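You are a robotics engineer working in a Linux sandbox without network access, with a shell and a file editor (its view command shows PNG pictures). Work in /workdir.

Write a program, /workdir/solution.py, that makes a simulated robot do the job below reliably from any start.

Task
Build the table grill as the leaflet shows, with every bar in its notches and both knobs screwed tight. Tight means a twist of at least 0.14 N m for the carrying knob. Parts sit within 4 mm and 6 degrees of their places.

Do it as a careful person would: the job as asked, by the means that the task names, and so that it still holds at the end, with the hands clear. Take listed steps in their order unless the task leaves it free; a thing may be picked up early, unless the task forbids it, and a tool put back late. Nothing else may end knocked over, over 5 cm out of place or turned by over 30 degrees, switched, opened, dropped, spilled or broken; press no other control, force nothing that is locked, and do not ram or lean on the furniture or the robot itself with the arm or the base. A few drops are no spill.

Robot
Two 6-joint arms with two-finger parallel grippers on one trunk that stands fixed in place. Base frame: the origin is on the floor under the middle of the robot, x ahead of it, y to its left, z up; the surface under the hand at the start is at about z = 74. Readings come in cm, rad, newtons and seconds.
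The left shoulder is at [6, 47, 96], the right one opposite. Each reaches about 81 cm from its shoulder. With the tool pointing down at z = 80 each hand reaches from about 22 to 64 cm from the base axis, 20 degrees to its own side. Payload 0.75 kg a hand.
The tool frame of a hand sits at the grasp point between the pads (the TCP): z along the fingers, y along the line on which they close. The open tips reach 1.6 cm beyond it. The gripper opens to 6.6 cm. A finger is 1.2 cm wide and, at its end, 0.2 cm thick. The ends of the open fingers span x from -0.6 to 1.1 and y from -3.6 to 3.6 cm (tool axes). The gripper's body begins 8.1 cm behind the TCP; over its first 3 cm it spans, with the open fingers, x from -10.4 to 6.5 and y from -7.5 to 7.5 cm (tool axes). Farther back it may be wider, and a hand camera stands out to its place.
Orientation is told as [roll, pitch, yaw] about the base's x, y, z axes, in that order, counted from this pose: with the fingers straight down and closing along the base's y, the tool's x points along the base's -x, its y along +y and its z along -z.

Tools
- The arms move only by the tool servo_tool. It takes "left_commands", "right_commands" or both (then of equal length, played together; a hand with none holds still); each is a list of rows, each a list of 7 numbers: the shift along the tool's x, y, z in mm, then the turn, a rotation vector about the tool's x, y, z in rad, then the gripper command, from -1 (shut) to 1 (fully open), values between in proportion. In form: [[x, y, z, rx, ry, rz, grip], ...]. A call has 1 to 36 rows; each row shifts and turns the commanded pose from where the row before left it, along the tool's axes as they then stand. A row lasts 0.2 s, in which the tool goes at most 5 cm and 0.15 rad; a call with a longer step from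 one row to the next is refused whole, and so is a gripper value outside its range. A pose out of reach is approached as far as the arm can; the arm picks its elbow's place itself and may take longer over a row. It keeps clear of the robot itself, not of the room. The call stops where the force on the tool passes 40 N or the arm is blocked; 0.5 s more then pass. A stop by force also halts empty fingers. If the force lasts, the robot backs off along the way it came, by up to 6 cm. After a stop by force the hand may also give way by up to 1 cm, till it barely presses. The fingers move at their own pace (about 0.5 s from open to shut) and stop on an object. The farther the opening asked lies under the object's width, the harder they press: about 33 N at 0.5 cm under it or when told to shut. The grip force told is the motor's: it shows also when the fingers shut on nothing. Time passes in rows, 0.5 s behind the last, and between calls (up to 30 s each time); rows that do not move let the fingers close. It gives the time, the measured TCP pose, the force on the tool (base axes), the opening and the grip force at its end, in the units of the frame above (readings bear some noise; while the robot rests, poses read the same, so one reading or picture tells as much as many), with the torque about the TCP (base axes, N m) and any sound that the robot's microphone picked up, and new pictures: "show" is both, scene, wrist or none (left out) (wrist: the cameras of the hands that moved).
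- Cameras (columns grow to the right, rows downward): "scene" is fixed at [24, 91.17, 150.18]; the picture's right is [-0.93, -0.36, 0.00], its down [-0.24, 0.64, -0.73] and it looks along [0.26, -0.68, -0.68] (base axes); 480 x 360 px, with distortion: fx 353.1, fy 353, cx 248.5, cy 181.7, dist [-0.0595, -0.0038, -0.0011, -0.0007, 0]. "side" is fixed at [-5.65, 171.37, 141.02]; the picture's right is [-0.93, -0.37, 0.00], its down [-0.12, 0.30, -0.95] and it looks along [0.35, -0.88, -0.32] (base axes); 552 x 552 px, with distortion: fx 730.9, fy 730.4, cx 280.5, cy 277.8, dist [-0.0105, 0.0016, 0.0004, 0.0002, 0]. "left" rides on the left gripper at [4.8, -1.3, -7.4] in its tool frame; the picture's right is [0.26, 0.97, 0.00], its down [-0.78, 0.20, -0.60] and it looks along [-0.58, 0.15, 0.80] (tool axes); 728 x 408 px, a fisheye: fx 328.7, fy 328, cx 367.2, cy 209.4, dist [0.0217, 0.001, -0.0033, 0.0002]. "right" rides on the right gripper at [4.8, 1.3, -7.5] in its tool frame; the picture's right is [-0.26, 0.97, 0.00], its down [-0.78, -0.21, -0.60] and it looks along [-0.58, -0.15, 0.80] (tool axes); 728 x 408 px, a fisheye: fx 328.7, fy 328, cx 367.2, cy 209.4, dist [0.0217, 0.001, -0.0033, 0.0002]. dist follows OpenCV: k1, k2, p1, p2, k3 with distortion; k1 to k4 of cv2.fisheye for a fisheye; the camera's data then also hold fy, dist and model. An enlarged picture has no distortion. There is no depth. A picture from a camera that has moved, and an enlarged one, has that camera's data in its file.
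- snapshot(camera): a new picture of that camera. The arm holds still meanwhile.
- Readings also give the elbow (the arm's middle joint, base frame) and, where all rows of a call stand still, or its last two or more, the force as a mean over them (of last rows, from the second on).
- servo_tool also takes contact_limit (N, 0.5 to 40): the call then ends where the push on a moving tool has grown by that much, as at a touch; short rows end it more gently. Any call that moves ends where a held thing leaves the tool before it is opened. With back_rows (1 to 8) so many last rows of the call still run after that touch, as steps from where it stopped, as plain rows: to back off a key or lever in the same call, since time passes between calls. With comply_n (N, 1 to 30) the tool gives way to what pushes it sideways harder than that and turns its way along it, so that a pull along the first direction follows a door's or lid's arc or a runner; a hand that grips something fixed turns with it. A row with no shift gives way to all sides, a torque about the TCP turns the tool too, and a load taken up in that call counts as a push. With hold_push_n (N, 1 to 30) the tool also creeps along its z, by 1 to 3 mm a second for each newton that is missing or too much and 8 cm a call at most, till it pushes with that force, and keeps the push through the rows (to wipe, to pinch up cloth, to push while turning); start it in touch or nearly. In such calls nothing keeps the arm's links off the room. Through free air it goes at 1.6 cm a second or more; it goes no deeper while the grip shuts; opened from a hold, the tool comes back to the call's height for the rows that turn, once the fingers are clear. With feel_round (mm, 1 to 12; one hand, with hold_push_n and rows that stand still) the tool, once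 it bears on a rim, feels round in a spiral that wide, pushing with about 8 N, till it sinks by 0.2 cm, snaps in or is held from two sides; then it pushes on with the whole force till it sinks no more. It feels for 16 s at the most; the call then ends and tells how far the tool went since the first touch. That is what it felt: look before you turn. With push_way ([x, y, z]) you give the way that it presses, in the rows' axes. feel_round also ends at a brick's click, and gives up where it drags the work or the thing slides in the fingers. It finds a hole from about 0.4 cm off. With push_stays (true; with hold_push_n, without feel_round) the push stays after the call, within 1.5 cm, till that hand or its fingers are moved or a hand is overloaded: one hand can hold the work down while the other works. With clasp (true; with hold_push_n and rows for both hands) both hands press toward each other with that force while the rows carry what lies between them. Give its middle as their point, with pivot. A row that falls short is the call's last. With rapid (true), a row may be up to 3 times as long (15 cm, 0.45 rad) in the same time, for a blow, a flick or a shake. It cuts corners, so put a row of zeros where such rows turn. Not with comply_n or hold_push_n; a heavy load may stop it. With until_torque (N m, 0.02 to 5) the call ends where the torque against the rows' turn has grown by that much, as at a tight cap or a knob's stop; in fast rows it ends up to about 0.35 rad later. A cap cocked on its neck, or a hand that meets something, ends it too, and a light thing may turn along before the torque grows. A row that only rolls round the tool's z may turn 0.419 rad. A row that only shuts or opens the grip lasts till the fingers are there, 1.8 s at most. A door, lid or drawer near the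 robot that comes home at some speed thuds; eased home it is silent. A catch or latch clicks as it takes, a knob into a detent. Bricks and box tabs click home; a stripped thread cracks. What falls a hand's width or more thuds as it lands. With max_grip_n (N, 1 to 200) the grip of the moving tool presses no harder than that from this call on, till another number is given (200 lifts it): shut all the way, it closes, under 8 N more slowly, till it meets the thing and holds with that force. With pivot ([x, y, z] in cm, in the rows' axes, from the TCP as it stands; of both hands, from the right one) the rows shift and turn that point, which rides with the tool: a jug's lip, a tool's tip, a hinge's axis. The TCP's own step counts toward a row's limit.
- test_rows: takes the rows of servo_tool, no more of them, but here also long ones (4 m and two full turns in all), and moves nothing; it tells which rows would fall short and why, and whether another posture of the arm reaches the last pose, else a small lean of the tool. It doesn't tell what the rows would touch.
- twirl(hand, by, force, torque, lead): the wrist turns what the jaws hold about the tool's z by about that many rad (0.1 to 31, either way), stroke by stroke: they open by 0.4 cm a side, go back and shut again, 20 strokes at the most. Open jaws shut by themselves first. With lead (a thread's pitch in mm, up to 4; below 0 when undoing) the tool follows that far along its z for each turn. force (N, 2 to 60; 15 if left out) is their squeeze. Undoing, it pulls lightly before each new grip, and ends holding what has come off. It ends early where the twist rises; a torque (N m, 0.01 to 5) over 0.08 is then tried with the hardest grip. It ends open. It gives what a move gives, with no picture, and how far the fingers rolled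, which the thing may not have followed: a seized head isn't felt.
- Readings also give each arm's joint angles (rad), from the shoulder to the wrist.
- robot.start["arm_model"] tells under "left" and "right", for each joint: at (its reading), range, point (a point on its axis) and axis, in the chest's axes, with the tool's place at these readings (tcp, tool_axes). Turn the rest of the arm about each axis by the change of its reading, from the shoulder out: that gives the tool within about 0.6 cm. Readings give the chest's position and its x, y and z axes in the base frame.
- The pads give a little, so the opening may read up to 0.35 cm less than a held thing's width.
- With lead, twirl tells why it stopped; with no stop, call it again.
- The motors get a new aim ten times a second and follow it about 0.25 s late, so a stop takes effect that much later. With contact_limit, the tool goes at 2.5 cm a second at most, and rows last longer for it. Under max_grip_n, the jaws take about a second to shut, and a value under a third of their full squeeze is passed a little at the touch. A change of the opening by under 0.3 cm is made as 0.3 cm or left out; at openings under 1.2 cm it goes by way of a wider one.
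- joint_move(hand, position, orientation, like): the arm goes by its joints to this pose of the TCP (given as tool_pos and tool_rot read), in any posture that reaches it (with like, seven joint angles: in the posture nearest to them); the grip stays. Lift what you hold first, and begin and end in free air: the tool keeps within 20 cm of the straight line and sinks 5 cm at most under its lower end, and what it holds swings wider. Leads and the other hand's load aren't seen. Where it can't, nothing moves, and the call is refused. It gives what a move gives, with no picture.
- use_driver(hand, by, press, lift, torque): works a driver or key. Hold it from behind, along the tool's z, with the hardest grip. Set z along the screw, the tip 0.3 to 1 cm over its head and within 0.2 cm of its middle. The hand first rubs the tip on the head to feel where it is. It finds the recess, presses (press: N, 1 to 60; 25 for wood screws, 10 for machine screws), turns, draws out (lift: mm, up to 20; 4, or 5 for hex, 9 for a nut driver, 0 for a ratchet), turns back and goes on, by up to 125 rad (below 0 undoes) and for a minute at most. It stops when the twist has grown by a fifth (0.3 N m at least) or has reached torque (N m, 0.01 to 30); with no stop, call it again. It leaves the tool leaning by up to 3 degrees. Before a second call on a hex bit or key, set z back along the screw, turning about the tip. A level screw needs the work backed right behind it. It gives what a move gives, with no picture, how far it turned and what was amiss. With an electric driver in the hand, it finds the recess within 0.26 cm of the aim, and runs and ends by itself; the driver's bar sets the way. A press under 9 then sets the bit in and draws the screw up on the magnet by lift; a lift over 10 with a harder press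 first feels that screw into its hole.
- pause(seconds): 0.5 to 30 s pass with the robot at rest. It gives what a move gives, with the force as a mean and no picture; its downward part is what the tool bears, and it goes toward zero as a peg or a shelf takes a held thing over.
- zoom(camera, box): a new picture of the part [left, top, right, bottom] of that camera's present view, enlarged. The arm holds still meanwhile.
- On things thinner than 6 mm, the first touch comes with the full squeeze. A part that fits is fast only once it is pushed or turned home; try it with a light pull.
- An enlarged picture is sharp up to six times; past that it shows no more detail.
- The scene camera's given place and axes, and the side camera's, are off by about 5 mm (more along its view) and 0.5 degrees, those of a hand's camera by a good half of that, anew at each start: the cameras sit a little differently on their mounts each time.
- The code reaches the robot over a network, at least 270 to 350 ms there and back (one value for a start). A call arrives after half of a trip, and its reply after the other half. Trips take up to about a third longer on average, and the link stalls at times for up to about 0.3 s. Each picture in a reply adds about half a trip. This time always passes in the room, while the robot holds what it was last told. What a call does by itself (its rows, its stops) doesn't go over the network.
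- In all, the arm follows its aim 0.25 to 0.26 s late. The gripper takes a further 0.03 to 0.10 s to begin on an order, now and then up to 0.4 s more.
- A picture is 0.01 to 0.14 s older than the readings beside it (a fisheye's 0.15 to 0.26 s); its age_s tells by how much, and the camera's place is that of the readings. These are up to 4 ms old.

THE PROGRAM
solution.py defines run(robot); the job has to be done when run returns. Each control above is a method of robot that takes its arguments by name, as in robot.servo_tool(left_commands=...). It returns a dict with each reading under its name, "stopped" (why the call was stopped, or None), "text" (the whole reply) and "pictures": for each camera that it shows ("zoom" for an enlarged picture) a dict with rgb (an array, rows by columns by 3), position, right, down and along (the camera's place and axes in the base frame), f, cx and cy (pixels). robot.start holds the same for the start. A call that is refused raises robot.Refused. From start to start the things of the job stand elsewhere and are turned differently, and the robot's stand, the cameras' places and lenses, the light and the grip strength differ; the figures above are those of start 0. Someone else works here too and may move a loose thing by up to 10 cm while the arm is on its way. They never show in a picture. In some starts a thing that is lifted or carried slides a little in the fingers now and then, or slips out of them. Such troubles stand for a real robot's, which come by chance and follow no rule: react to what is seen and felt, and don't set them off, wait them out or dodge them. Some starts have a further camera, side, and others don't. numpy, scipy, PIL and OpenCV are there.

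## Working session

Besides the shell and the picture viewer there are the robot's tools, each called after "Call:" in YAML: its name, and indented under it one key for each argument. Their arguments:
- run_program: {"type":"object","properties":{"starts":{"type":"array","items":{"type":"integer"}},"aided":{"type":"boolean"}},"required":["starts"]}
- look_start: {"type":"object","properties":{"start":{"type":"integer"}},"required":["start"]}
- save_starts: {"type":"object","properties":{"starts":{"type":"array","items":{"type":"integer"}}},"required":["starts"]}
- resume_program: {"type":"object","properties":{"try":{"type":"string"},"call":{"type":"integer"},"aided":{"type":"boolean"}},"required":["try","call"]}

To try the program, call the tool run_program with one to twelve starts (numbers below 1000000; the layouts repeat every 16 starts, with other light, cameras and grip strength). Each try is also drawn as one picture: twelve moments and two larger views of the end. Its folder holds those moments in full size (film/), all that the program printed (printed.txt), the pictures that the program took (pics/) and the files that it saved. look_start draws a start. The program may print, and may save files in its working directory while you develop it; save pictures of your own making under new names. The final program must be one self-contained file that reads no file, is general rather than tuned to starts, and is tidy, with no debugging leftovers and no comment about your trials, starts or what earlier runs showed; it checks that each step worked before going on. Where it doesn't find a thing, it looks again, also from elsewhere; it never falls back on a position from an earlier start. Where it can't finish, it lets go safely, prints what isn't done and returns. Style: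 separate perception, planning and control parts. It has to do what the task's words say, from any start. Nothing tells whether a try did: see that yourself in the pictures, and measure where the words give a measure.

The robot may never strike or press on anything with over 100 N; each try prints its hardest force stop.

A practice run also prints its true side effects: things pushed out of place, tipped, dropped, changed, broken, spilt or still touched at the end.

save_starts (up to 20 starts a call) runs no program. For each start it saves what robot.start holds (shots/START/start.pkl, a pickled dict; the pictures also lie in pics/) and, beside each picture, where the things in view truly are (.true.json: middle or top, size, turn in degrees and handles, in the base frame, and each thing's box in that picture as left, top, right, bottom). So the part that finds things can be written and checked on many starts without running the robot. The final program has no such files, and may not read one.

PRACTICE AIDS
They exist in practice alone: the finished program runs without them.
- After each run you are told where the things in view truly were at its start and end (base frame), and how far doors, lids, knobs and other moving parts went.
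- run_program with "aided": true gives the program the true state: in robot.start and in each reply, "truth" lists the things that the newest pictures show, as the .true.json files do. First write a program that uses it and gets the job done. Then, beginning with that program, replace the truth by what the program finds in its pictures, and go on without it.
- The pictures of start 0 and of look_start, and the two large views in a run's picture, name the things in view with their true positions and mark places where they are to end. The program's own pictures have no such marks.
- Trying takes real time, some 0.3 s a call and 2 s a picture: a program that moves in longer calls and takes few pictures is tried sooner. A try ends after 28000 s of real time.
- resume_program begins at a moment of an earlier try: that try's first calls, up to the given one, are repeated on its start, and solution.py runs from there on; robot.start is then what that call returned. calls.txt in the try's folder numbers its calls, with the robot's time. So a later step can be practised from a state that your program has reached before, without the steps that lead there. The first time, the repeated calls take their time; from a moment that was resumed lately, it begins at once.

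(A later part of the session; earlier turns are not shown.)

```bash
cd /workdir/dev; cat src/50_paths.py src/60_plan.py
```

```text
# ======================================================================================
# Planning: clearance, ways through free air, and viewpoints
# ======================================================================================

@dataclass
class Rig:
    """An arm as an obstacle: its opening, and points of what it holds in the tool's frame."""
    side: str
    gap: float = WIDE_OPEN
    load: np.ndarray = field(default_factory=lambda: np.zeros((0, 3)))

    def balls(self, q):
        held = apply(tool_pose(self.side, q), self.load)
        return np.r_[arm_balls(self.side, q, self.gap), np.c_[held, np.zeros(len(held))]]


def ball_gaps(balls, others):
    """How far each of the balls lies from the nearest of the others."""
    return (cdist(balls[:, :3], others[:, :3]) - others[:, 3]).min(1) - balls[:, 3]


class Obstacles:
    """The table, the robot's stand, some things, and balls that stand for the other arm."""

    def __init__(self, things, balls=()):
        self.bodies = [(thing.shape, inv(thing.T), thing.middle) for thing in things] + [(STAND, UPRIGHT, STAND.centre)]
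        self.balls = np.reshape(balls, (-1, 4))

    def clearance(self, balls, enough=3.0):
        """The least distance of a set of balls from anything, as far as it is under enough; or of each of many sets."""
        X, radii = balls[..., :3].reshape(-1, 3), balls[..., 3].ravel()
        gaps = np.minimum(enough, X[:, 2] - radii - TABLE)
        low, high = X.min(0) - radii.max() - enough, X.max(0) + radii.max() + enough
        for body, back, centre in self.bodies:
            if (centre + body.radius > low).all() and (centre - body.radius < high).all():
                local = X @ back[:3, :3].T + back[:3, 3]
                near = np.flatnonzero(np.maximum(body.low - local, local - body.high).max(1) - radii < gaps)
                if len(near):
                    gaps[near] = np.minimum(gaps[near], body.distance(local[near]) - radii[near])
        if len(self.balls):
            gaps = np.minimum(gaps, ball_gaps(balls.reshape(-1, 4), self.balls) - 1.0)
        return gaps.reshape(balls.shape[:-1]).min(-1)


def straight(side, A, B, step=1.0):
    """The postures along the straight way of the tool from A to B."""
    turn = rotvec(A[:3, :3].T @ B[:3, :3])
    n = 1 + int(max(np.linalg.norm(B[:3, 3] - A[:3, 3]), 20 * np.linalg.norm(turn)) / step)
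    return [joints_for(side, pose(A[:3, :3] @ rot(t * turn), A[:3, 3] + t * (B[:3, 3] - A[:3, 3])))
            for t in np.linspace(0, 1, n + 1)]


def sweep(a, b):
    """About how far the hand goes between two postures."""
    return float(np.linalg.norm((b - a) * [55, 55, 45, 20, 22, 12]))


def route(rig, start, goal, obstacles, margin=2.0):
    """A list of postures from start to goal that keeps clear of the obstacles, or None."""
    @lru_cache(None)
    def room(*q):
        return obstacles.clearance(rig.balls(np.array(q)), margin + 0.2)

    def free(a, b, widening=0.15):
        """A way may begin and end nearer to things than the margin, if it soon gets clear of them."""
        length = sweep(a, b)
        return all(room(*(a + t * (b - a))) >= min(margin, room(*a) - 0.15 + widening * t * length,
                                                   room(*b) - 0.15 + widening * (1 - t) * length)
                   for t in sorted(np.linspace(0, 1, 3 + int(length / 2))[1:-1], key=lambda t: abs(t - 0.5)))

    def raised(q):
        """The posture itself, and the ones above it that a free way leads to."""
        T, ways = tool_pose(rig.side, q), [[q]]
        inward = unit((SHOULDERS[rig.side] - T[:3, 3]) * [1, 1, 0])
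        for height in (4, 9, 15, 22):
            for back in (0, 3, 7):
                above = joints_for(rig.side, shifted(T, height * UP + back * inward))
                if joint_room(above) > 0 and room(*above) > min(margin, room(*q)) - 0.15 and free(ways[-1][-1], above, 0):
                    ways.append(ways[-1] + [above])
                    break
        return ways

    if free(start, goal):
        return [start, goal]
    pairs = sorted(itertools.product(raised(start), raised(goal)), key=lambda pair: len(pair[0]) + len(pair[1]))
    for up, down in pairs[1:]:
        if free(up[-1], down[-1]):
            return up + down[::-1]
    rng = np.random.default_rng(0)
    for attempt in range(150):
        up, down = pairs[rng.integers(len(pairs))]
        via = (up[-1] + down[-1]) / 2 + rng.normal(size=6) * [0.3, 0.3, 0.3, 0.3, 0.3, 0.6] * (0.5 + attempt / 75) - [0, 0.3, 0, 0, 0, 0]
        if joint_room(via) > 0 and room(*via) > margin and free(up[-1], via) and free(via, down[-1]):
            return up + [via] + down[::-1]
    return None


def filled(way):
    """A way of postures with more of them in between."""
    return [a + t * (b - a) for a, b in zip(way, way[1:]) for t in np.linspace(0, 1, 12)]


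def aimed(side, mount, eye, target, rolls=24):
    """The postures in which the camera is at the eye and sees the target between the open fingers."""
    ray = mount[:3, :3] @ unit([0.03 if side == "right" else -0.03, 0.1, 1.0])
    sight = unit(np.subtract(target, eye))
    R = rot(unit(np.cross(ray, sight)) * math.acos(np.clip(ray @ sight, -1, 1)))
    turns = [rot(sight * roll) @ R for roll in np.arange(rolls) * 2 * np.pi / rolls]
    postures = [joints_for(side, pose(R, eye - R @ mount[:3, 3])) for R in turns]
    return [q for q in postures if joint_room(q) > 0.08]


def bearing(azimuth, elevation):
    return np.array([math.cos(azimuth) * math.cos(elevation), math.sin(azimuth) * math.cos(elevation), math.sin(elevation)])


# ======================================================================================
# Planning: grips.  Costs are arrays over [arm, grip, symmetry of the thing].
# ======================================================================================

SIDES = list(SHOULDERS)
NEVER, RELAY = 1e3, 4.0
PLAY_TO_TAKE, PLAY_TO_LEAVE = 1.2, 1.0

# For each kind: its width between the pads, and the spots (along, height) for the fingertips.
PINCHES = {
    "brick": (5.2, [(0, 1.3), (1.5, 1.3), (3.0, 1.3)]),
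    "cup": (3.2, [(0, 1.7)]),
    "gutter": (2.2, [(0, 0.7), (2.0, 0.7), (4.0, 0.7), (8.0, 0.7)]),
    "frame": (0.4, [(0, 6.0), (1.8, 6.0), (3.6, 5.7), (5.8, 5.7)]),
    "bearer": (0.4, [(0, 1.6), (3.6, 0.8), (7.2, 0.8)]),
    "bar": (1.8, [(0, 0.9), (2.0, 0.9), (3.5, 0.9), (6.3, 0.9)]),
    "back plate": (0.26, [(0, 9.2), (3.0, 9.2), (6.0, 9.2)]),
    "knob": (3.0, [(0, 2.6)]),
}
# The firebox is held by its walls: their widths, their middles, and the spots along them.
HANDLES = [(1.5, upright(s * 11.85, 0, np.pi / 2, 0), [(0, 3.3), (2.2, 3.3), (4.2, 3.3)]) for s in (-1, 1)] + [
    (1.92, upright(0, 7.66, 0, 0), [(0, 3.3), (4.0, 3.3), (8.0, 3.3)]), (0.3, upright(0, -6.85, 0, 0), [(3.6, 3.3), (9.0, 3.3)])]


class Grips:
    """The ways to hold a kind of thing, as poses of the tool in the thing's frame."""

    def __init__(self, kind):
        handles = HANDLES if kind == "firebox" else [(PINCHES[kind][0], UPRIGHT, PINCHES[kind][1])]
        order = 1 if kind == "firebox" else 16 if kind in ROUND else 2
        tilts = np.radians(np.arange(-60 if kind == "firebox" else 0, 61, 10))
        point = np.zeros(3) if kind == "knob" else FINGERTIP
        rows = []
        for (width, frame, spots), tilt, flip in itertools.product(handles, tilts, (0, np.pi)):
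            R = about(1, tilt) @ FINGERS_DOWN @ about(2, flip)
            for along, height in {(s * along, height) for along, height in spots for s in (-1, 1)}:
                rows.append((frame @ pose(R, (along, 0, height) - R @ point), width, tilt, along))
        poses, self.width, tilt, along = map(np.array, zip(*rows))
        self.kind, self.vertical = kind, tilt == 0
        self.turns = np.array([pose(about(2, k * 2 * np.pi / order)) for k in range(order)])
        self.poses = self.turns @ poses[:, None]
        self.cost = 0.5 * (tilt / 0.6) ** 2 + (kind != "firebox") * (along / 5.0) ** 2
        itself = Obstacles([Thing(kind, upright(60, 0, z=2 * TABLE))])
        self.cost[itself.clearance(self.balls(upright(60, 0, z=2 * TABLE), 0.1, 0.0))[:, 0] < 0] = NEVER

    def balls(self, T, play, doubt=0.02):
        """The open hand in every grip on a thing at T, swollen by the doubt far from the fingertips."""
        balls = np.array([hand_balls(round(width + play, 1)) for width in self.width])[:, None]
        tools = T @ self.poses
        X = balls[..., :3] @ tools[..., :3, :3].swapaxes(-1, -2) + tools[..., None, :3, 3]
        radii = balls[..., 3:] + doubt * (FINGERTIP[2] - balls[..., 2:3])
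        return np.concatenate([X, np.broadcast_to(radii, X.shape[:-1] + (1,))], -1)

    def crowding(self, T, obstacles, play):
        room = obstacles.clearance(self.balls(T, play), 1.2)
        return np.where(room > 0.1, 0.15 / np.maximum(room, 0.1), NEVER)

    def strain(self, T, least=0.04):
        """How near to their limits the arms come, in the grips and above them; T may be a stack of poses."""
        tools = T[..., None, None, :, :] @ self.poses
        room = np.stack([np.minimum(*(joint_room(joints_for(side, shifted(tools, lift * UP))) for lift in (0, 4.5)))
                         for side in SIDES], -3)
        return np.where(room > least, 0.15 / np.maximum(room, least), NEVER)

    def to_take(self, T, obstacles):
        return self.cost[:, None] + self.strain(T) + self.crowding(T, obstacles, PLAY_TO_TAKE)

    def to_leave(self, T, obstacles, seated):
        return self.strain(T) + self.crowding(T, obstacles, PLAY_TO_LEAVE) + self.awkward(seated)

    def awkward(self, seated):
        """A knob is screwed on with the tool along its axis."""
        return NEVER * (seated and self.kind == "knob") * ~self.vertical[:, None]


grips_of = lru_cache(None)(Grips)


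# ======================================================================================
# Planning: which part goes where
# ======================================================================================

@dataclass
class Transfer:
    """One arm takes a part in a grip and leaves it, turned by a symmetry, at a goal, which may be a seat."""
    part: Thing
    side: str
    row: int
    grip: np.ndarray
    origin: np.ndarray
    goal: np.ndarray
    turn: np.ndarray
    seat: np.ndarray = None
    setbacks: int = 0


def transfer(part, take, leave, goal, seat=None):
    """The best transfer for the given costs of taking and of leaving."""
    grips = grips_of(part.kind)
    arm, row = np.unravel_index((take.min(-1) + leave.min(-1)).argmin(), take.shape[:2])
    first, last = take[arm, row].argmin(), leave[arm, row].argmin()
    turn = grips.turns[last] @ inv(grips.turns[first])
    return Transfer(part, SIDES[arm], row, grips.poses[row, first], part.T, goal, turn, seat)


def pair_costs(kind, takes, leaves):
    """For [part, seat]: the cost of one transfer, and the cost when a part may also be handed on."""
    takes, leaves = np.min(takes, -1), np.min(leaves, -1)
    direct = (takes[:, None] + leaves[None]).min((-1, -2))
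    relayed = RELAY + takes.min((-1, -2))[:, None] + leaves.min((-1, -2))[None]
    return direct, direct if kind in PLATES else np.minimum(direct, relayed)


def cells(X):
    return np.rint((np.asarray(X)[..., :2] - (MAP_X[0], MAP_Y[0])) / CELL).astype("i4")


def distance_map(things):
    """For each cell of the table, how far it lies from the nearest of these things."""
    free = np.ones((len(MAP_X), len(MAP_Y)), "u1")
    for thing in things:
        cv2.fillConvexPoly(free, cv2.convexHull(cells(apply(thing.T, thing.shape.corners))[:, ::-1].copy()), 0)
    return ndimage.distance_transform_edt(free) * CELL


def room_on(distances, kind, T, below=99.0):
    """The least value of a map under a thing, or under its lowest part; T may be a stack of poses."""
    points = shape_of(kind).points
    points = points[points[:, 2] < below]
    points = points[::1 + len(points) // 150]
    i, j = np.moveaxis(cells(points @ T[..., :3, :3].swapaxes(-1, -2) + T[..., None, :3, 3]), -1, 0)
    return distances[np.clip(i, 0, len(MAP_X) - 1), np.clip(j, 0, len(MAP_Y) - 1)].min(-1)


class Bench:
    """What is known of the table and of the things on it, and the plans that follow from it."""

    def __init__(self, things, table):
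        self.things, self.table = things, table

    @property
    def firebox(self):
        return self.all("firebox")[0]

    def all(self, kind):
        return [thing for thing in self.things if thing.kind == kind]

    def but(self, *left_out):
        return [thing for thing in self.things if thing not in left_out]

    def occupant(self, seat):
        return next((thing for thing in self.things if thing.seat is seat), None)

    def loose(self, kind):
        return [thing for thing in self.all(kind) if thing.seat is None]

    def vacant(self, kind):
        """The numbers of the seats that still wait for this kind of part."""
        return [n for n, seat in enumerate(dict(STEPS)[kind]) if not self.occupant(seat)]

    def move(self, thing, T):
        """Puts a thing, with all that it carries, at a new pose."""
        change = T @ inv(thing.T)
        for other in self.things:
            if other is thing or other.carrier is thing:
                other.T = change @ other.T

    def taking(self, part):
        return grips_of(part.kind).to_take(part.T, Obstacles(self.but(part)))

    def next_transfer(self, kind, seats):
        """The transfer that best brings a step forward; a seated part may be moved on to a farther seat."""
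        grips, parts = grips_of(kind), self.all(kind)
        if not self.loose(kind):
            raise Trouble(f"a {kind} is missing")
        takes = [self.taking(part) for part in parts]
        goals = [self.firebox.T @ seat for seat in seats]
        leaves = [grips.to_leave(goal, Obstacles(self.but(self.occupant(seat))), True) for goal, seat in zip(goals, seats)]
        direct, costs = pair_costs(kind, takes, leaves)
        stays = np.array([[part.seat is seat for seat in seats] for part in parts])
        pairs = [(i, j) for i, j in zip(*linear_sum_assignment(np.where(stays, -1.0, costs))) if not self.occupant(seats[j])]
        for i, j in sorted(pairs, key=lambda pair: (direct[pair] >= NEVER, -leaves[pair[1]].min())):
            if direct[i, j] < NEVER:
                return transfer(parts[i], takes[i], leaves[j], goals[j], seats[j])
            plan = self.to_spot(parts[i], leaves[j]) if costs[i, j] < NEVER else None
            if plan:
                return plan
        raise Trouble(f"no arm can bring a {kind} to its place")

    def to_spot(self, part, onward=None, ghosts=()):
        """A transfer to a free spot of the table, from which the part can go on at the given costs."""
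        grips, things = grips_of(part.kind), self.but(part) + list(ghosts)
        yaws = [0.0] if part.kind in ROUND else np.arange(6) * np.pi / 6
        spots = np.array([upright(*spot) for spot in itertools.product(range(22, 62, 2), range(-50, 51, 2), yaws)])
        room = room_on(np.minimum(self.table, distance_map(things)), part.kind, spots)
        spots, room = spots[room > 2.0], room[room > 2.0]
        take, obstacles = self.taking(part), Obstacles(things)
        onward = grips.cost[:, None] + (np.zeros(take.shape) if onward is None else onward)

        def both_ways(leave, again):
            return (take.min(-1) + leave.min(-1)).min((-1, -2)) + (again.min(-1) + onward.min(-1)).min((-1, -2))

        strain = grips.strain(spots, 0.1)
        rough = both_ways(strain, strain) + 2 / np.minimum(room, 5) + 0.01 * np.linalg.norm(spots[:, :3, 3] - part.middle, axis=1)
        best, plan = NEVER, None
        for n in np.argsort(rough)[:60]:
            if rough[n] < best:
                leave = strain[n] + grips.crowding(spots[n], obstacles, PLAY_TO_TAKE)
                cost = rough[n] + both_ways(leave, leave) - both_ways(strain[n], strain[n])
                if cost < best:
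                    best, plan = cost, transfer(part, take, leave, spots[n])
        return plan
```

```bash
cd /workdir/dev; cat src/62_drag.py; cat debug.py; cat exp1.py; cat ed.py; cat dry.py; cat lib.py
```

```text
# ======================================================================================
# Planning: where the firebox is to stand so that the arms reach all its seats, and how
# both hands drag it there
# ======================================================================================

@dataclass
class Drag:
    """The poses that the firebox passes, and each hand's row among its grips."""
    path: np.ndarray
    rows: dict


@lru_cache(None)
def seat_crowding():
    """For each kind and seat, what the grill built so far adds to the cost of each grip."""
    F = upright(100, 0)
    built, costs = [Thing("firebox", F)], {}
    for kind, seats in STEPS:
        grips, new = grips_of(kind), [Thing(kind, F @ seat) for seat in seats]
        built += new
        costs[kind] = [grips.crowding(part.T, Obstacles([thing for thing in built if thing is not part]), PLAY_TO_LEAVE)
                       + grips.awkward(True) for part in new]
    return costs


def seat_costs(kind, poses):
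    """The costs of leaving a part, by [pose of the firebox, seat], with some reach to spare."""
    return np.stack([grips_of(kind).strain(poses @ seat, 0.12) + crowding
                     for seat, crowding in zip(dict(STEPS)[kind], seat_crowding()[kind])], 1)


def building_costs(bench, poses):
    """For each pose of the firebox, what all the transfers would cost."""
    total, kinds = np.zeros(len(poses)), ["firebox"] + [kind for kind, _ in STEPS]
    for kind in sorted(kinds[1:], key=lambda kind: kind not in PLATES):
        later = Obstacles([thing for thing in bench.things if thing.kind not in kinds[:kinds.index(kind) + 1]])
        takes = [grips_of(kind).to_take(part.T, later) for part in bench.loose(kind)]
        takes = [take if take.min() < NEVER else 0 * take for take in takes]
        alive = np.flatnonzero(total < NEVER)
        for n, leaves in zip(alive, seat_costs(kind, poses[alive])[:, bench.vacant(kind)] if takes else ()):
            costs = pair_costs(kind, takes, leaves)[1]
            total[n] += costs[linear_sum_assignment(costs)].sum()
    return total


def drag_paths(A, B):
    """Some ways over the table from one pose to another: straight, or bowed, and turning early or late."""
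    a, b, turn = A[:2, 3], B[:2, 3], wrap(yaw_of(B) - yaw_of(A))
    steps = np.linspace(0, 1, 3 + int(max(np.linalg.norm(b - a), 14 * abs(turn)) / 1.5))
    for bow, power in itertools.product(((0, 0), (0, 3), (-3, 0), (0, -3), (0, 6)), (1.0, 2.5, 0.5)):
        yield np.array([upright(*(a + t * (b - a) + 4 * t * (1 - t) * np.array(bow)), yaw_of(A) + turn * t ** power) for t in steps])


def handles_for(path, obstacles):
    """The rows of two grips, far enough apart, in which the hands can take the firebox along a path."""
    grips = grips_of("firebox")
    costs = (grips.cost[:, None] + grips.strain(path, 0.1).max(0))[..., 0]
    if costs.min(1).max() < NEVER:
        costs += np.max([grips.crowding(T, obstacles, PLAY_TO_TAKE)[:, 0] for T in path[[0, len(path) // 2, -1]]], 0)
        tips = grips.poses[:, 0, :3, 3]
        apart = np.linalg.norm(tips[:, None] - tips, axis=2)
        costs = costs[0, :, None] + costs[1] + 0.1 * np.maximum(24 - apart, 0) + 0.3 * np.linalg.norm(
            tips[:, None, :2] + tips[:, :2], axis=2) / 2 + NEVER * (apart < 15)
        for rows in itertools.islice(zip(*np.unravel_index(np.argsort(costs, axis=None), costs.shape)), 40):
            left, right = ([arm_balls(side, joints_for(side, T @ grips.poses[row, 0]), 3.0) for T in path[::3]]
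                           for side, row in zip(SIDES, rows))
            if costs[rows] < NEVER and all(ball_gaps(a, b).min() > 3.0 for a, b in zip(left, right)):
                return dict(zip(SIDES, rows))
    return None


def too_near(distances, path):
    room = room_on(distances, "firebox", path)
    return room.min() < min(1.5, room[0] - 0.1)


def plan_drag(bench):
    """The drag that makes the building easiest, or None where the firebox had best stay."""
    start = laid_down(bench.firebox.T, UPRIGHT)
    loose = [thing for thing in bench.things if thing.kind in PINCHES and thing.carrier is None]
    fixed = [thing for thing in bench.but(bench.firebox, *loose) if thing.carrier is not bench.firebox]
    free = np.minimum(MAP_X[:, None] - STAND.high[0], distance_map(fixed))
    distances = [distance_map([thing]) for thing in loose]
    poses = np.array([upright(x, y, yaw_of(start) + turn) for x, y, turn in itertools.product(
        range(28, 52, 2), range(-14, 13, 2), np.radians(np.arange(-104, 105, 8)))])
    poses = poses[(room_on(free, "firebox", poses) > 2.0) & (room_on(bench.table, "firebox", poses, 1.0) > 2.5)]
    efforts = [3.0 + 0.05 * np.linalg.norm(T[:3, 3] - start[:3, 3]) + abs(wrap(yaw_of(T) - yaw_of(start))) for T in poses]
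    costs = building_costs(bench, poses) + efforts + 2.0 * (room_on(bench.table, "firebox", poses) < 0.5)
    least = costs + sum(RELAY * (room_on(distance, "firebox", poses) < 1.5) for distance in distances)
    best, plan = building_costs(bench, start[None])[0], None
    for n in np.argsort(least)[:200]:
        for path in drag_paths(start, poses[n]) if least[n] < min(best, NEVER) else ():
            in_the_way = [thing for thing, distance in zip(loose, distances) if too_near(distance, path)]
            cost = costs[n] + RELAY * len(in_the_way)
            if cost < best and not too_near(free, path) and room_on(bench.table, "firebox", path, 1.0).min() > 2.5:
                rows = handles_for(path, Obstacles(bench.but(bench.firebox, *in_the_way)))
                if rows:
                    best, plan = cost, Drag(path, rows)
    return plan


def next_errand(bench, path):
    """A transfer that is due before the drag: of a part that lies in the way, or out of its seat's reach."""
    grill = [Thing("firebox", path[-1])] + [Thing(kind, path[-1] @ seat) for kind, seats in STEPS for seat in seats]
    ghosts = grill + [Thing("firebox", T) for T in path[:-1:2]]
    for kind in ("knob", "cup", "gutter", "brick", "bar"):
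        parts, leaves = bench.loose(kind), seat_costs(kind, path[-1:])[0, bench.vacant(kind)]
        if not parts:
            continue
        blocking = [part.carrier is None and too_near(distance_map([part]), path) for part in parts]
        takes = [bench.taking(part) if blocks or kind not in ROUND else grips_of(kind).to_take(
            part.T, Obstacles(bench.but(part, bench.firebox) + (grill if kind == "knob" else grill[:1])))
            for part, blocks in zip(parts, blocking)]
        direct, costs = pair_costs(kind, takes, leaves)
        for i, j in zip(*linear_sum_assignment(np.where(np.c_[blocking], costs.clip(RELAY), costs))):
            if blocking[i] or (kind in ROUND and direct[i, j] >= NEVER):
                plan = bench.to_spot(parts[i], leaves[j], ghosts) or (blocking[i] and bench.to_spot(parts[i], None, ghosts))
                if plan:
                    return plan
    return None


# ---------------- development add-on ----------------
import pickle, time, traceback, os
np.set_printoptions(precision=2, suppress=True, linewidth=200)
import sys, types
sys.modules['sol'] = types.ModuleType('sol'); sys.modules['sol'].__dict__.update(globals())
for c in (Arm, Thing, Calibration, Fit): c.__module__ = 'sol'
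class Rec:
    def __init__(s, robot):
        s.robot, s.Refused, s.start, s.clock, s.truth, s.calls, s.pic, s.text = robot, robot.Refused, robot.start, robot.start['clock'], [], 0, None, ''
    def __getattr__(s, k):
        f = getattr(s.robot, k)
        def g(**kw):
            r = f(**kw); s.calls += 1; s.clock = r.get('clock', s.clock); s.text = r.get('text', '')
            if r.get('truth'): s.truth = r['truth']
            if k in ('snapshot', 'zoom'): s.pic = list(r['pictures'].values())[0]
            if r.get('stopped') or 'sound' in r or 'heard' in s.text: say('REPLY', k, r.get('stopped'), r.get('sound'))
            return r
        return g
R = J = None; LOG = []; MOVES = []; EVENTS = []; PICS = []
def say(*a, loud=False):
    line = '%4.0fs #%d ' % (R.clock, R.calls) + ' '.join(str(x) for x in a); LOG.append(line)
    open('log.txt', 'a').write(line + '\n')
    if loud: print(line)
def mm(A, B, c=(0, 0, 0)):
    C = pose(None, c); d = untwist(inv(A @ C) @ B @ C); return '[%.1f %.1f %.1f | %.1f %.1f %.1f]' % (*(10 * d[:3]), *np.degrees(d[3:]))
def hook(cls, name):
    def deco(f):
        old = getattr(cls, name); setattr(cls, name, lambda self, *a, **k: f(old, self, *a, **k))
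    return deco
def state():
    return [(t.kind, t.T.copy(), t.seat is not None) for t in J.bench.things]
@hook(Control, 'picture')
def _(old, self, arm, window=None):
    v = old(self, arm, window); v.n = len(PICS); p = dict(R.pic); p['rgb'] = None
    PICS.append(dict(pic=p, side=v.side, read=v.read, gap=arm.gap, balls=v.balls, T=v.T.copy(), mount=v.mount, things=state(), truth=R.truth, call=R.calls)); return v
@hook(Control, 'follow')
def _(old, self, paths, speed=4.0, gain=0.5):
    b = {s: (self.arms[s].read.copy(), self.arms[s].bias.copy()) for s in paths}; free = gain > 0 or speed > 1
    try: old(self, paths, speed, gain)
    finally:
        for s in paths:
            a = self.arms[s]; MOVES.append(dict(side=s, before=b[s][0], bias=b[s][1], goal=paths[s][-1], q=a.q, read=a.read.copy(), u=a.command.copy(), way=a.way.copy(), free=free, held=a.held and a.held.kind, hold=a.hold, call=R.calls))
            if not free: say('  pushed', s, 'off', (10 * (a.T[:3, 3] - tool_pose(s, paths[s][-1])[:3, 3])).round(1), mm(tool_pose(s, paths[s][-1]), a.T))
@hook(Control, 'rehearse')
def _(old, self, arm, T, *a):
    n = R.calls; old(self, arm, T, *a); say('  rehearse', (10 * (arm.T - T)[:3, 3]).round(1), 'in', (R.calls - n) // 2)
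@hook(Control, 'twirl')
def _(old, self, arm, **k):
    T = arm.T; r = old(self, arm, **k); say('  twirl', k, mm(T, arm.T), r['text'].split('chest axes')[1].split(chr(10))[1:], r[arm.side + '_ft_torque']); return r
@hook(Job, 'recover')
def _(old, self):
    say('== recover'); old(self); say('  recovered', *['%s:%d' % (k, len(self.bench.all(k))) for k in MODELS])
@hook(Gauge, 'displaced')
def _(old, self, views):
    FITS.clear(); parts = [t for t in self.bench.things if t.seat is not None]; before = state(); out = old(self, views)
    say('  inspect anchors', *['%.2f' % f[2].share for f in FITS[:len(views)]])
    for t, f in zip(parts, FITS[len(views):]): say('  inspect', t.kind, '%.2f/%d' % (f[2].share, f[2].count), mm(self.bench.firebox.T @ t.seat, f[2].T, t.shape.centre))
    EVENTS.append(dict(what='inspect', views=[(v.n, v.T.copy()) for v in views], fits=list(FITS), before=before)); return out
_print = print
def print(*a):
    if str(a[0]).startswith('Trouble'): say('!!', *a, [f.name for f in traceback.extract_tb(sys.exc_info()[2]) if f.name not in ('_', '<lambda>')][1:]); a = ('%.0fs #%d' % (R.clock, R.calls), J.plan.part.kind if J.plan else '') + a
    _print(*a)
@hook(Control, 'set_fingers')
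def _(old, self, openings, force=200):
    old(self, openings, force)
    if min(openings.values()) == 0: say('  closed', [self.arms[s].gap for s in openings])
_fit = fit; FITS = []
def fit(shape, T0, free, views, others=(), tries=2):
    seen = _fit(shape, T0, free, views, others, tries); FITS.append((getattr(views[0], 'n', -1), T0, seen, views[0].T.copy(), free)); return seen
@hook(Gauge, 'measure')
def _(old, self, part, free, near, far):
    FITS.clear(); T0 = part.T; before = state(); index = self.bench.things.index(part); best = old(self, part, free, near, far); c = part.shape.centre
    F = self.bench.firebox.T; seat = min((F @ s @ t for s in dict(STEPS)[part.kind] for t in grips_of(part.kind).turns), key=lambda T: np.linalg.norm((T - best.T)[:3] * [3, 3, 3, 1]))
    say('  gauge', near.n, far.n, 'anch %.2f/%d %.2f/%d' % tuple(x for f in FITS[:2] for x in (f[2].share, f[2].count)), *['%.2f/%d%s' % (f[2].share, f[2].count, mm(f[1], f[2].T, c)) for f in FITS[2:]], 'seat', mm(seat, best.T, c))
    EVENTS.append(dict(what='gauge', kind=part.kind, index=index, near=near.n, far=far.n, fits=list(FITS), before=before, after=state(), best=best, free=free)); return best
@hook(Job, 'locate')
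def _(old, self, arm, thing):
    FITS.clear(); before = state()
    try: return old(self, arm, thing)
    finally:
        for n, T0, seen, _, _ in FITS[:3]: say('  locate', n, thing.kind, '%.2f/%d' % (seen.share, seen.count), mm(T0, seen.T, thing.shape.centre))
        EVENTS.append(dict(what='locate', kind=thing.kind, index=self.bench.things.index(thing), fits=list(FITS), before=before, after=state()))
def dump(): pickle.dump(dict(pics=PICS, moves=MOVES, events=EVENTS, resumed=R.start['clock'] > 0), open('debug.pkl', 'wb'))
def checkpoint():
    dump()
    pickle.dump(dict(arms=J.arms, things=J.bench.things, table=J.bench.table, seats=[[(i, j) for i, (k, ss) in enumerate(STEPS) for j, s in enumerate(ss) if s is t.seat] for t in J.bench.things]), open('state%d.pkl' % R.calls, 'wb'))
@hook(Job, 'carry_out')
def _(old, self, plan):
    g = plan.grip; checkpoint()
    say('==', plan.part.kind, plan.side, 'from', plan.part.T[:2, 3], 'to', 'seat' if plan.seat is not None else 'spot', (plan.goal if plan.seat is None else plan.seat)[:2, 3], 'tilt %.0f' % np.degrees(math.acos(min(1, -g[2, 2]))), 'tip', apply(g, FINGERTIP)); old(self, plan)
@hook(Job, 'drag')
def _(old, self, drag):
    checkpoint(); say('== drag', drag.path[0][:2, 3], '%.0f' % np.degrees(yaw_of(drag.path[0])), '->', drag.path[-1][:2, 3], '%.0f' % np.degrees(yaw_of(drag.path[-1]))); old(self, drag); say('  dragged', mm(drag.path[-1], self.bench.firebox.T))
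@hook(Job, 'survey')
def _(old, self):
    if RESUME and R.start['clock'] > 0:
        S = pickle.load(open(RESUME, 'rb')); self.arms.update(S['arms']); self.bench.things, self.bench.table = S['things'], S['table']
        for t in S['things']: t.T[:3, :3] = nearest_rotation(t.T[:3, :3])
        for t, s in zip(S['things'], S['seats']): t.seat = STEPS[s[0][0]][1][s[0][1]] if s else None
        return
    old(self); say('survey', *['%s:%d' % (k, len(self.bench.all(k))) for k in MODELS if len(self.bench.all(k)) != dict((k, len(s)) for k, s in STEPS).get(k, 1)])
RESUME = None
def run(robot):
    global R, J
    R = Rec(robot); t0 = time.time()
    if not (RESUME and R.start['clock'] > 0): J = Job(R)
    else:
        J = Job.__new__(Job); J.control = Control.__new__(Control); J.control.robot = R; J.arms = J.control.arms = {}; J.bench = Bench([], None); J.gauge = Gauge(J.bench); J.plan, J.fallen = None, set(); J.survey(); J.site = J.bench.firebox.T
    try: work(J); say('end', loud=True)
    except Exception as e:
        say('FAILED', repr(e), loud=True); say(*['%s:%d' % (f.name, f.lineno) for f in traceback.extract_tb(e.__traceback__) if f.name not in ('_', '<lambda>')], loud=True)
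    dump(); print('real %.0f s, %d MB' % (time.time() - t0, __import__('resource').getrusage(0).ru_maxrss // 1024))


RESUME = '/workdir/runs/018_start3/state650.pkl'
def roll(self, arm, by, step=0.41, grip=-1, **opt):
    n = max(1, math.ceil(abs(by) / step)); r = self.note(self.robot.servo_tool(**{arm.side + '_commands': [[0, 0, 0, 0, 0, by / n, grip]] * n + [[0] * 6 + [grip]] * 3}, **opt))
    if r['stopped']: arm.command = arm.read.copy()
    else: arm.command = arm.command + [0, 0, 0, 0, 0, by]
    say('   roll %.2f' % by, 'q5 %.3f cmd %.3f' % (arm.read[5], arm.command[5]), 'gap', arm.gap, 'grip', r[arm.side + '_grip_force'], 'torque', r[arm.side + '_ft_torque'], r.get(arm.side + '_mean force'), 'tcp', arm.T[:3, 3], r['stopped'], r.get('sound'), [k for k in r if 'torque' in k])
    return r
def screw(self, arm):
    part, c = arm.held, self.control; arm.held = None
    def look():
        seen = self.measure(arm, part, freedom([.1, .1, .15], 0.02, pose(None, part.shape.centre))); part.T = seen.T
    c.relax([arm])
    for stroke in range(10):
        c.set_fingers({arm.side: 4.0})
        seat = self.bench.firebox.T @ self.plan.seat
        q = joints_for(arm.side, pose(FINGERS_DOWN, part.T[:3, 3] + 2.6 * UP)); q[5] = arm.q[5]
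        if stroke % 3 == 0: c.follow({arm.side: [arm.q, q]}, 0.5, 0.0)
        roll(c, arm, -2.85 - arm.command[5], grip=2 * 4 / 6.6 - 1)
        look()
        c.set_fingers({arm.side: 0.0}, 10)
        r = roll(c, arm, 5.7, until_torque=0.08)
        if r['stopped']: break
    look()
    if arm.read[5] > 0:
        c.set_fingers({arm.side: 4.0}); roll(c, arm, -2.85 - arm.command[5], grip=2 * 4 / 6.6 - 1)
    for force in (10, 200):
        c.set_fingers({arm.side: 0.0}, force)
        for k in range(14): roll(c, arm, 0.1 if force == 10 else 0.05, 0.03)
    look()
    for k in range(12): roll(c, arm, 0.1, 0.03)
    c.set_fingers({arm.side: 4.0}); look()
    raise KeyError('done')
Job.screw = screw
DEPTH['knob'] = 1.2
def sub(f,a,b):
    f='/workdir/dev/'+(f if '/' in f or f.endswith('.py') else [p for p in __import__('glob').glob('src/%s*.py'%f,root_dir='/workdir/dev')][0])
    s=open(f).read(); assert s.count(a)==1,(f,s.count(a),a); open(f,'w').write(s.replace(a,b))
from lib import *
import traceback
class FakeControl(Control):
    def __init__(s,start,job): s.arms={k:Arm(k,start) for k in SHOULDERS}; s.job=job; s.worst=9; s.length=0
    def follow(s,paths,speed=4.,gain=.5):
        for side,p in paths.items():
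            a=s.arms[side]; s.length+=sum(sweep(x,y) for x,y in zip(p,p[1:]))
            r=min(joint_room(q) for q in p)
            if r<-0.02: print('   joint room %.2f'%r,side,traceback.extract_stack()[-3].name)
            a.read=a.command=p[-1]
            if a.held: a.held.T=a.T@a.hold
    def relax(s,arms): pass
    def set_fingers(s,o,force=200):
        for side,g in o.items(): s.arms[side].opening=g; s.arms[side].gap=g if g else s.job.w
class Dry(Job):
    def __init__(s,run):
        D=pickle.load(open(f'/workdir/runs/{run}/survey.pkl','rb')); s.control=FakeControl(D['start'],s); s.arms=s.control.arms; s.found=found(run); s.bench=Bench([],None); s.log=[]; s.plan=s.site=None; s.fallen=set()
    def inspect(s): return []
    def recover(s): raise KeyError('recover')
    def survey(s):
        for a in s.arms.values(): a.read=PARKING[a.side]
        s.bench.things,s.bench.table=s.found
    def reach_for(s,arm,thing,grip,width): s.w=width; super().reach_for(arm,thing,grip,width)
    def locate(s,arm,thing): pass
    def measure_held(s,arm): arm.held.T=arm.T@arm.hold
    def seated(s,p,seat): return True
    def screw(s,arm): pass
    def confirm(s,arm,part): part.T=shifted(part.T,.3*UP)
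    def drag(s,d): s.log.append('DRAG(%.0f,%.0f,%.0f)'%(*d.path[-1][:2,3],np.degrees(yaw_of(d.path[-1])))); super().drag(d)
    def carry_out(s,p):
        s.log.append('%s%s%s%.0f/%.0f'%(p.part.kind[:3],'' if p.seat is not None else '*',p.side[0].upper(),np.degrees(math.acos(min(1,-p.grip[2,2]))),abs(apply(p.grip,FINGERTIP)[0]))); super().carry_out(p)
if __name__=='__main__':
  for run in sys.argv[1:] or RUNS:
    t0=time.time(); j=Dry(run)
    try: j.build(); r='ok'
    except (Trouble,KeyError) as e: r='TROUBLE '+str(e)+' '+str([f.name for f in traceback.extract_tb(e.__traceback__)][2:])
    print(run[4:],r,'%.0fs'%(time.time()-t0),'way %.0f'%j.control.length,*j.log,flush=True)
import pickle,numpy as np,cv2,time,glob,os,sys
from sol import *
np.set_printoptions(precision=2,suppress=True,linewidth=200)
def load(run,name='survey.pkl'):
    D=pickle.load(open(f'/workdir/runs/{run}/{name}','rb')); st=D['start']
    cal={s:Arm(s,st).calibration for s in SHOULDERS}; V={}
    for p in D['pics']:
        c=dict(p['pic']); c['rgb']=cv2.imdecode(c['rgb'],1)
        V[p['tag']]=cal[p['side']].place(View(c,p['side'],p['read'],p['gap'],p['balls']))
    return D,cal,V
NAMES={'grill firebox':'firebox','fire brick':'brick','end frame':'frame','notched bearer':'bearer','grill bar':'bar','grease cup':'cup','grease gutter':'gutter'}
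def truth_things(truth):
    out=[]
    for t in truth:
        k=NAMES[t['name']]; yaw=np.radians(t['yaw'])
        if k!='firebox' and t['size'][1]>t['size'][0]+.5: yaw+=np.pi/2
        T=upright(*t['centre'][:2],yaw,t['centre'][2]-t['size'][2]/2 if k in('frame','bearer') else TABLE)
        if k=='firebox': T=T@pose(None,(0,1.26,0))
        out.append(Thing(k,T))
    return out
def layout(s): return truth_things(pickle.load(open('/workdir/dev/layouts.pkl','rb'))[s%16])
def draw(view,things,k=1,gamma=.75,crop=None,tag='',occl=True):
    im=(255*(view.rgb[:,:,::-1]/255.)**gamma).astype('u1'); im=cv2.resize(im,None,fx=k,fy=k,interpolation=cv2.INTER_CUBIC); P=[]
    for i,t in enumerate(things):
        idx=t.shape.visible(apply(inv(t.T),view.eye)); X=apply(t.T,t.shape.points[idx])
        X=X[view.shows(X,[o for o in things if o is not t] if occl else [])]
        px=(view.pixels(X)+.5)*k-.5; P.append(px)
        for p in px: cv2.circle(im,(int(p[0]*16),int(p[1]*16)),10,[(0,0,255),(0,255,255),(255,0,255),(255,255,0)][i%4],-1,cv2.LINE_AA,4)
    if crop is not None and len(P[crop]):
        lo=np.maximum(P[crop].min(0)-30,0).astype(int); hi=(P[crop].max(0)+30).astype(int); im=im[lo[1]:hi[1],lo[0]:hi[0]].copy()
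    cv2.putText(im,tag,(4,16),0,.55,(0,255,255),1); return im
def sheet(ims,cols=2,w=None,out='/workdir/v.png'):
    if w: ims=[cv2.resize(i,None,fx=w/max(i.shape[:2]),fy=w/max(i.shape[:2]),interpolation=cv2.INTER_AREA) for i in ims]
    H=max(i.shape[0] for i in ims); W=max(i.shape[1] for i in ims)
    ims=[np.pad(i,((0,H-i.shape[0]),(0,W-i.shape[1]),(0,0))) for i in ims]
    while len(ims)%cols: ims.append(np.zeros_like(ims[0]))
    cv2.imwrite(out,np.vstack([np.hstack(ims[i:i+cols]) for i in range(0,len(ims),cols)]))
def off(A,B): d=untwist(inv(A)@B); return np.r_[10*d[:3],np.degrees(d[3:])]
def calibrated(run):
    s=int(run.split('start')[1]); D,cal,V=load(run); L=layout(s); fb=[t for t in L if t.kind=='firebox'][0]
    for side in cal: cal[side].measure_mount([v for k,v in V.items() if v.side==side and k[0]=='S'][:4])
    S=[]
    for k,v in V.items():
        cal[v.side].place(v)
        if k[0]=='C' or k in('Sl5','Sr5'):
            S.append((v,fit(shape_of('firebox'),fb.T,np.c_[freedom(.8,.03),freedom(.2,.02,inv(fb.T)@v.T)],[v],tries=3)))
    fb.T=calibrate(cal,S)
    for v in V.values(): cal[v.side].place(v)
    return D,cal,V,L
def ground(v,px,z=TABLE):
    r=v.rays(np.atleast_2d(px).astype(float)); return v.eye+r*((z-v.eye[2])/r[:,2])[:,None]
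RUNS=sorted(os.path.basename(os.path.dirname(p)) for p in glob.glob('/workdir/runs/01[01]_*/survey.pkl'))
def cached(run):
    f=f'/workdir/runs/{run}/cal.pkl'
    if not os.path.exists(f):
        D,cal,V,L=calibrated(run); pickle.dump(({s:(c.measured_mount,c.errors) for s,c in cal.items()},[t.T for t in L if t.kind=='firebox'][0]),open(f,'wb'))
    D,cal,V=load(run); c,T=pickle.load(open(f,'rb')); L=layout(int(run.split('start')[1]))
    for s in cal: cal[s].measured_mount,cal[s].errors=c[s]
    for v in V.values(): cal[v.side].place(v)
    return D,cal,V,L,T
COL={'firebox':(60,60,60),'brick':(90,170,220),'frame':(0,0,220),'bearer':(120,120,120),'bar':(200,50,0),'cup':(0,200,200),'gutter':(150,150,0),'knob':(20,70,140),'rack':(150,200,230),'leaflet':(255,255,255),'back plate':(160,100,160)}
def plan_view(things,table=None,k=3.6,tag='',ghosts=()):
    im=np.full((int(72*k),int(140*k),3),235,'u1'); P=lambda x,y:(int((68-y)*k*16),int((86-x)*k*16))
    if table is not None:
        for c in cv2.findContours((table>0).astype('u1'),cv2.RETR_EXTERNAL,cv2.CHAIN_APPROX_SIMPLE)[0]:
            cv2.fillPoly(im,[np.array([P(MAP_X[p[0][1]],MAP_Y[p[0][0]]) for p in c])],(200,225,200),cv2.LINE_AA,4)
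    for sy in (47,-47): cv2.circle(im,P(6,sy),int(59*k*16),(170,170,170),1,cv2.LINE_AA,4)
    for x in (20,30,40,50,60,70): cv2.putText(im,str(x),(0,P(x,0)[1]//16),0,.3,(0,0,0))
    for t in sorted(things,key=lambda t:t.kind not in('rack','firebox')):
        for s in t.shape.solids: cv2.fillConvexPoly(im,cv2.convexHull(np.array([P(*p[:2]) for p in apply(t.T,np.r_[s.a,s.b])])),COL[t.kind],cv2.LINE_AA,4)
    for t in ghosts:
        cv2.polylines(im,[cv2.convexHull(np.array([P(*p[:2]) for p in apply(t.T,t.shape.corners)]))],True,(0,0,255),1,cv2.LINE_AA,4)
    cv2.putText(im,tag,(30,14),0,.5,(0,0,255)); cv2.rectangle(im,(0,0),(im.shape[1]-1,im.shape[0]-1),(0,0,0)); return im
def found(run):
    a,b=pickle.load(open(f'/workdir/runs/{run}/found.pkl','rb')); return a,b[:len(MAP_X)]
def dbg(run):
    D=pickle.load(open(f'/workdir/runs/{run}/debug.pkl','rb'))
    F=sorted((f for f in glob.glob(f'/workdir/runs/{run}/pics/*.png') if not os.path.basename(f).startswith('000_')),key=lambda f:int(os.path.basename(f).split('_')[0]))
    D['files']=F[-len(D['pics']):] if 'resum' in run or D.get('resumed') else F; return D
def dview(D,n):
    p=D['pics'][n]; c=dict(p['pic']); c['rgb']=cv2.imread(D['files'][n])[:,:,::-1].copy() if c['rgb'] is None else cv2.imdecode(c['rgb'],1)
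    v=View(c,p['side'],p['read'],p['gap'],p['balls']); v.T,v.mount=p['T'].copy(),p['mount']; v.n=n; return v
def gauge_event(D,n):
    """views (near, far) placed as they were fitted, things after, index of the part"""
    e=[e for e in D['events'] if e['what']=='gauge' and n in (e['near'],e['far'])][0]
    near,far=dview(D,e['near']),dview(D,e['far']); far.T=e['fits'][2][3]
    return near,far,[Thing(k,T) for k,T,s in e['after']],e['index'],e
def survey_of(run):
    """the survey's views, calibrated again"""
    D=dbg(run); n=[i for i,p in enumerate(D['pics']) if not p['things']]; V=[dview(D,i) for i in n]
    st=sorted(glob.glob(f'/workdir/runs/{run}/state*.pkl'),key=lambda f:int(f.split('state')[1][:-4]))
    try:
        S=pickle.load(open(st[0],'rb')); cal={s:a.calibration for s,a in S['arms'].items()}; T=S['things'][0].T
    except Exception:
        cal={s:Calibration(s,np.eye(4)) for s in SHOULDERS}
        for s in cal: cal[s].measured_mount=[v for v in V if v.side==s][-1].mount
        fb=[t for t in layout(int(run.split('start')[1])) if t.kind=='firebox'][0]
        T=calibrate(cal,[(v,sight_firebox(v,[fb.T],.8)) for s in cal for v in [v for v in V if v.side==s][-5:]])
    return [cal[v.side].place(v) for v in V],T
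```

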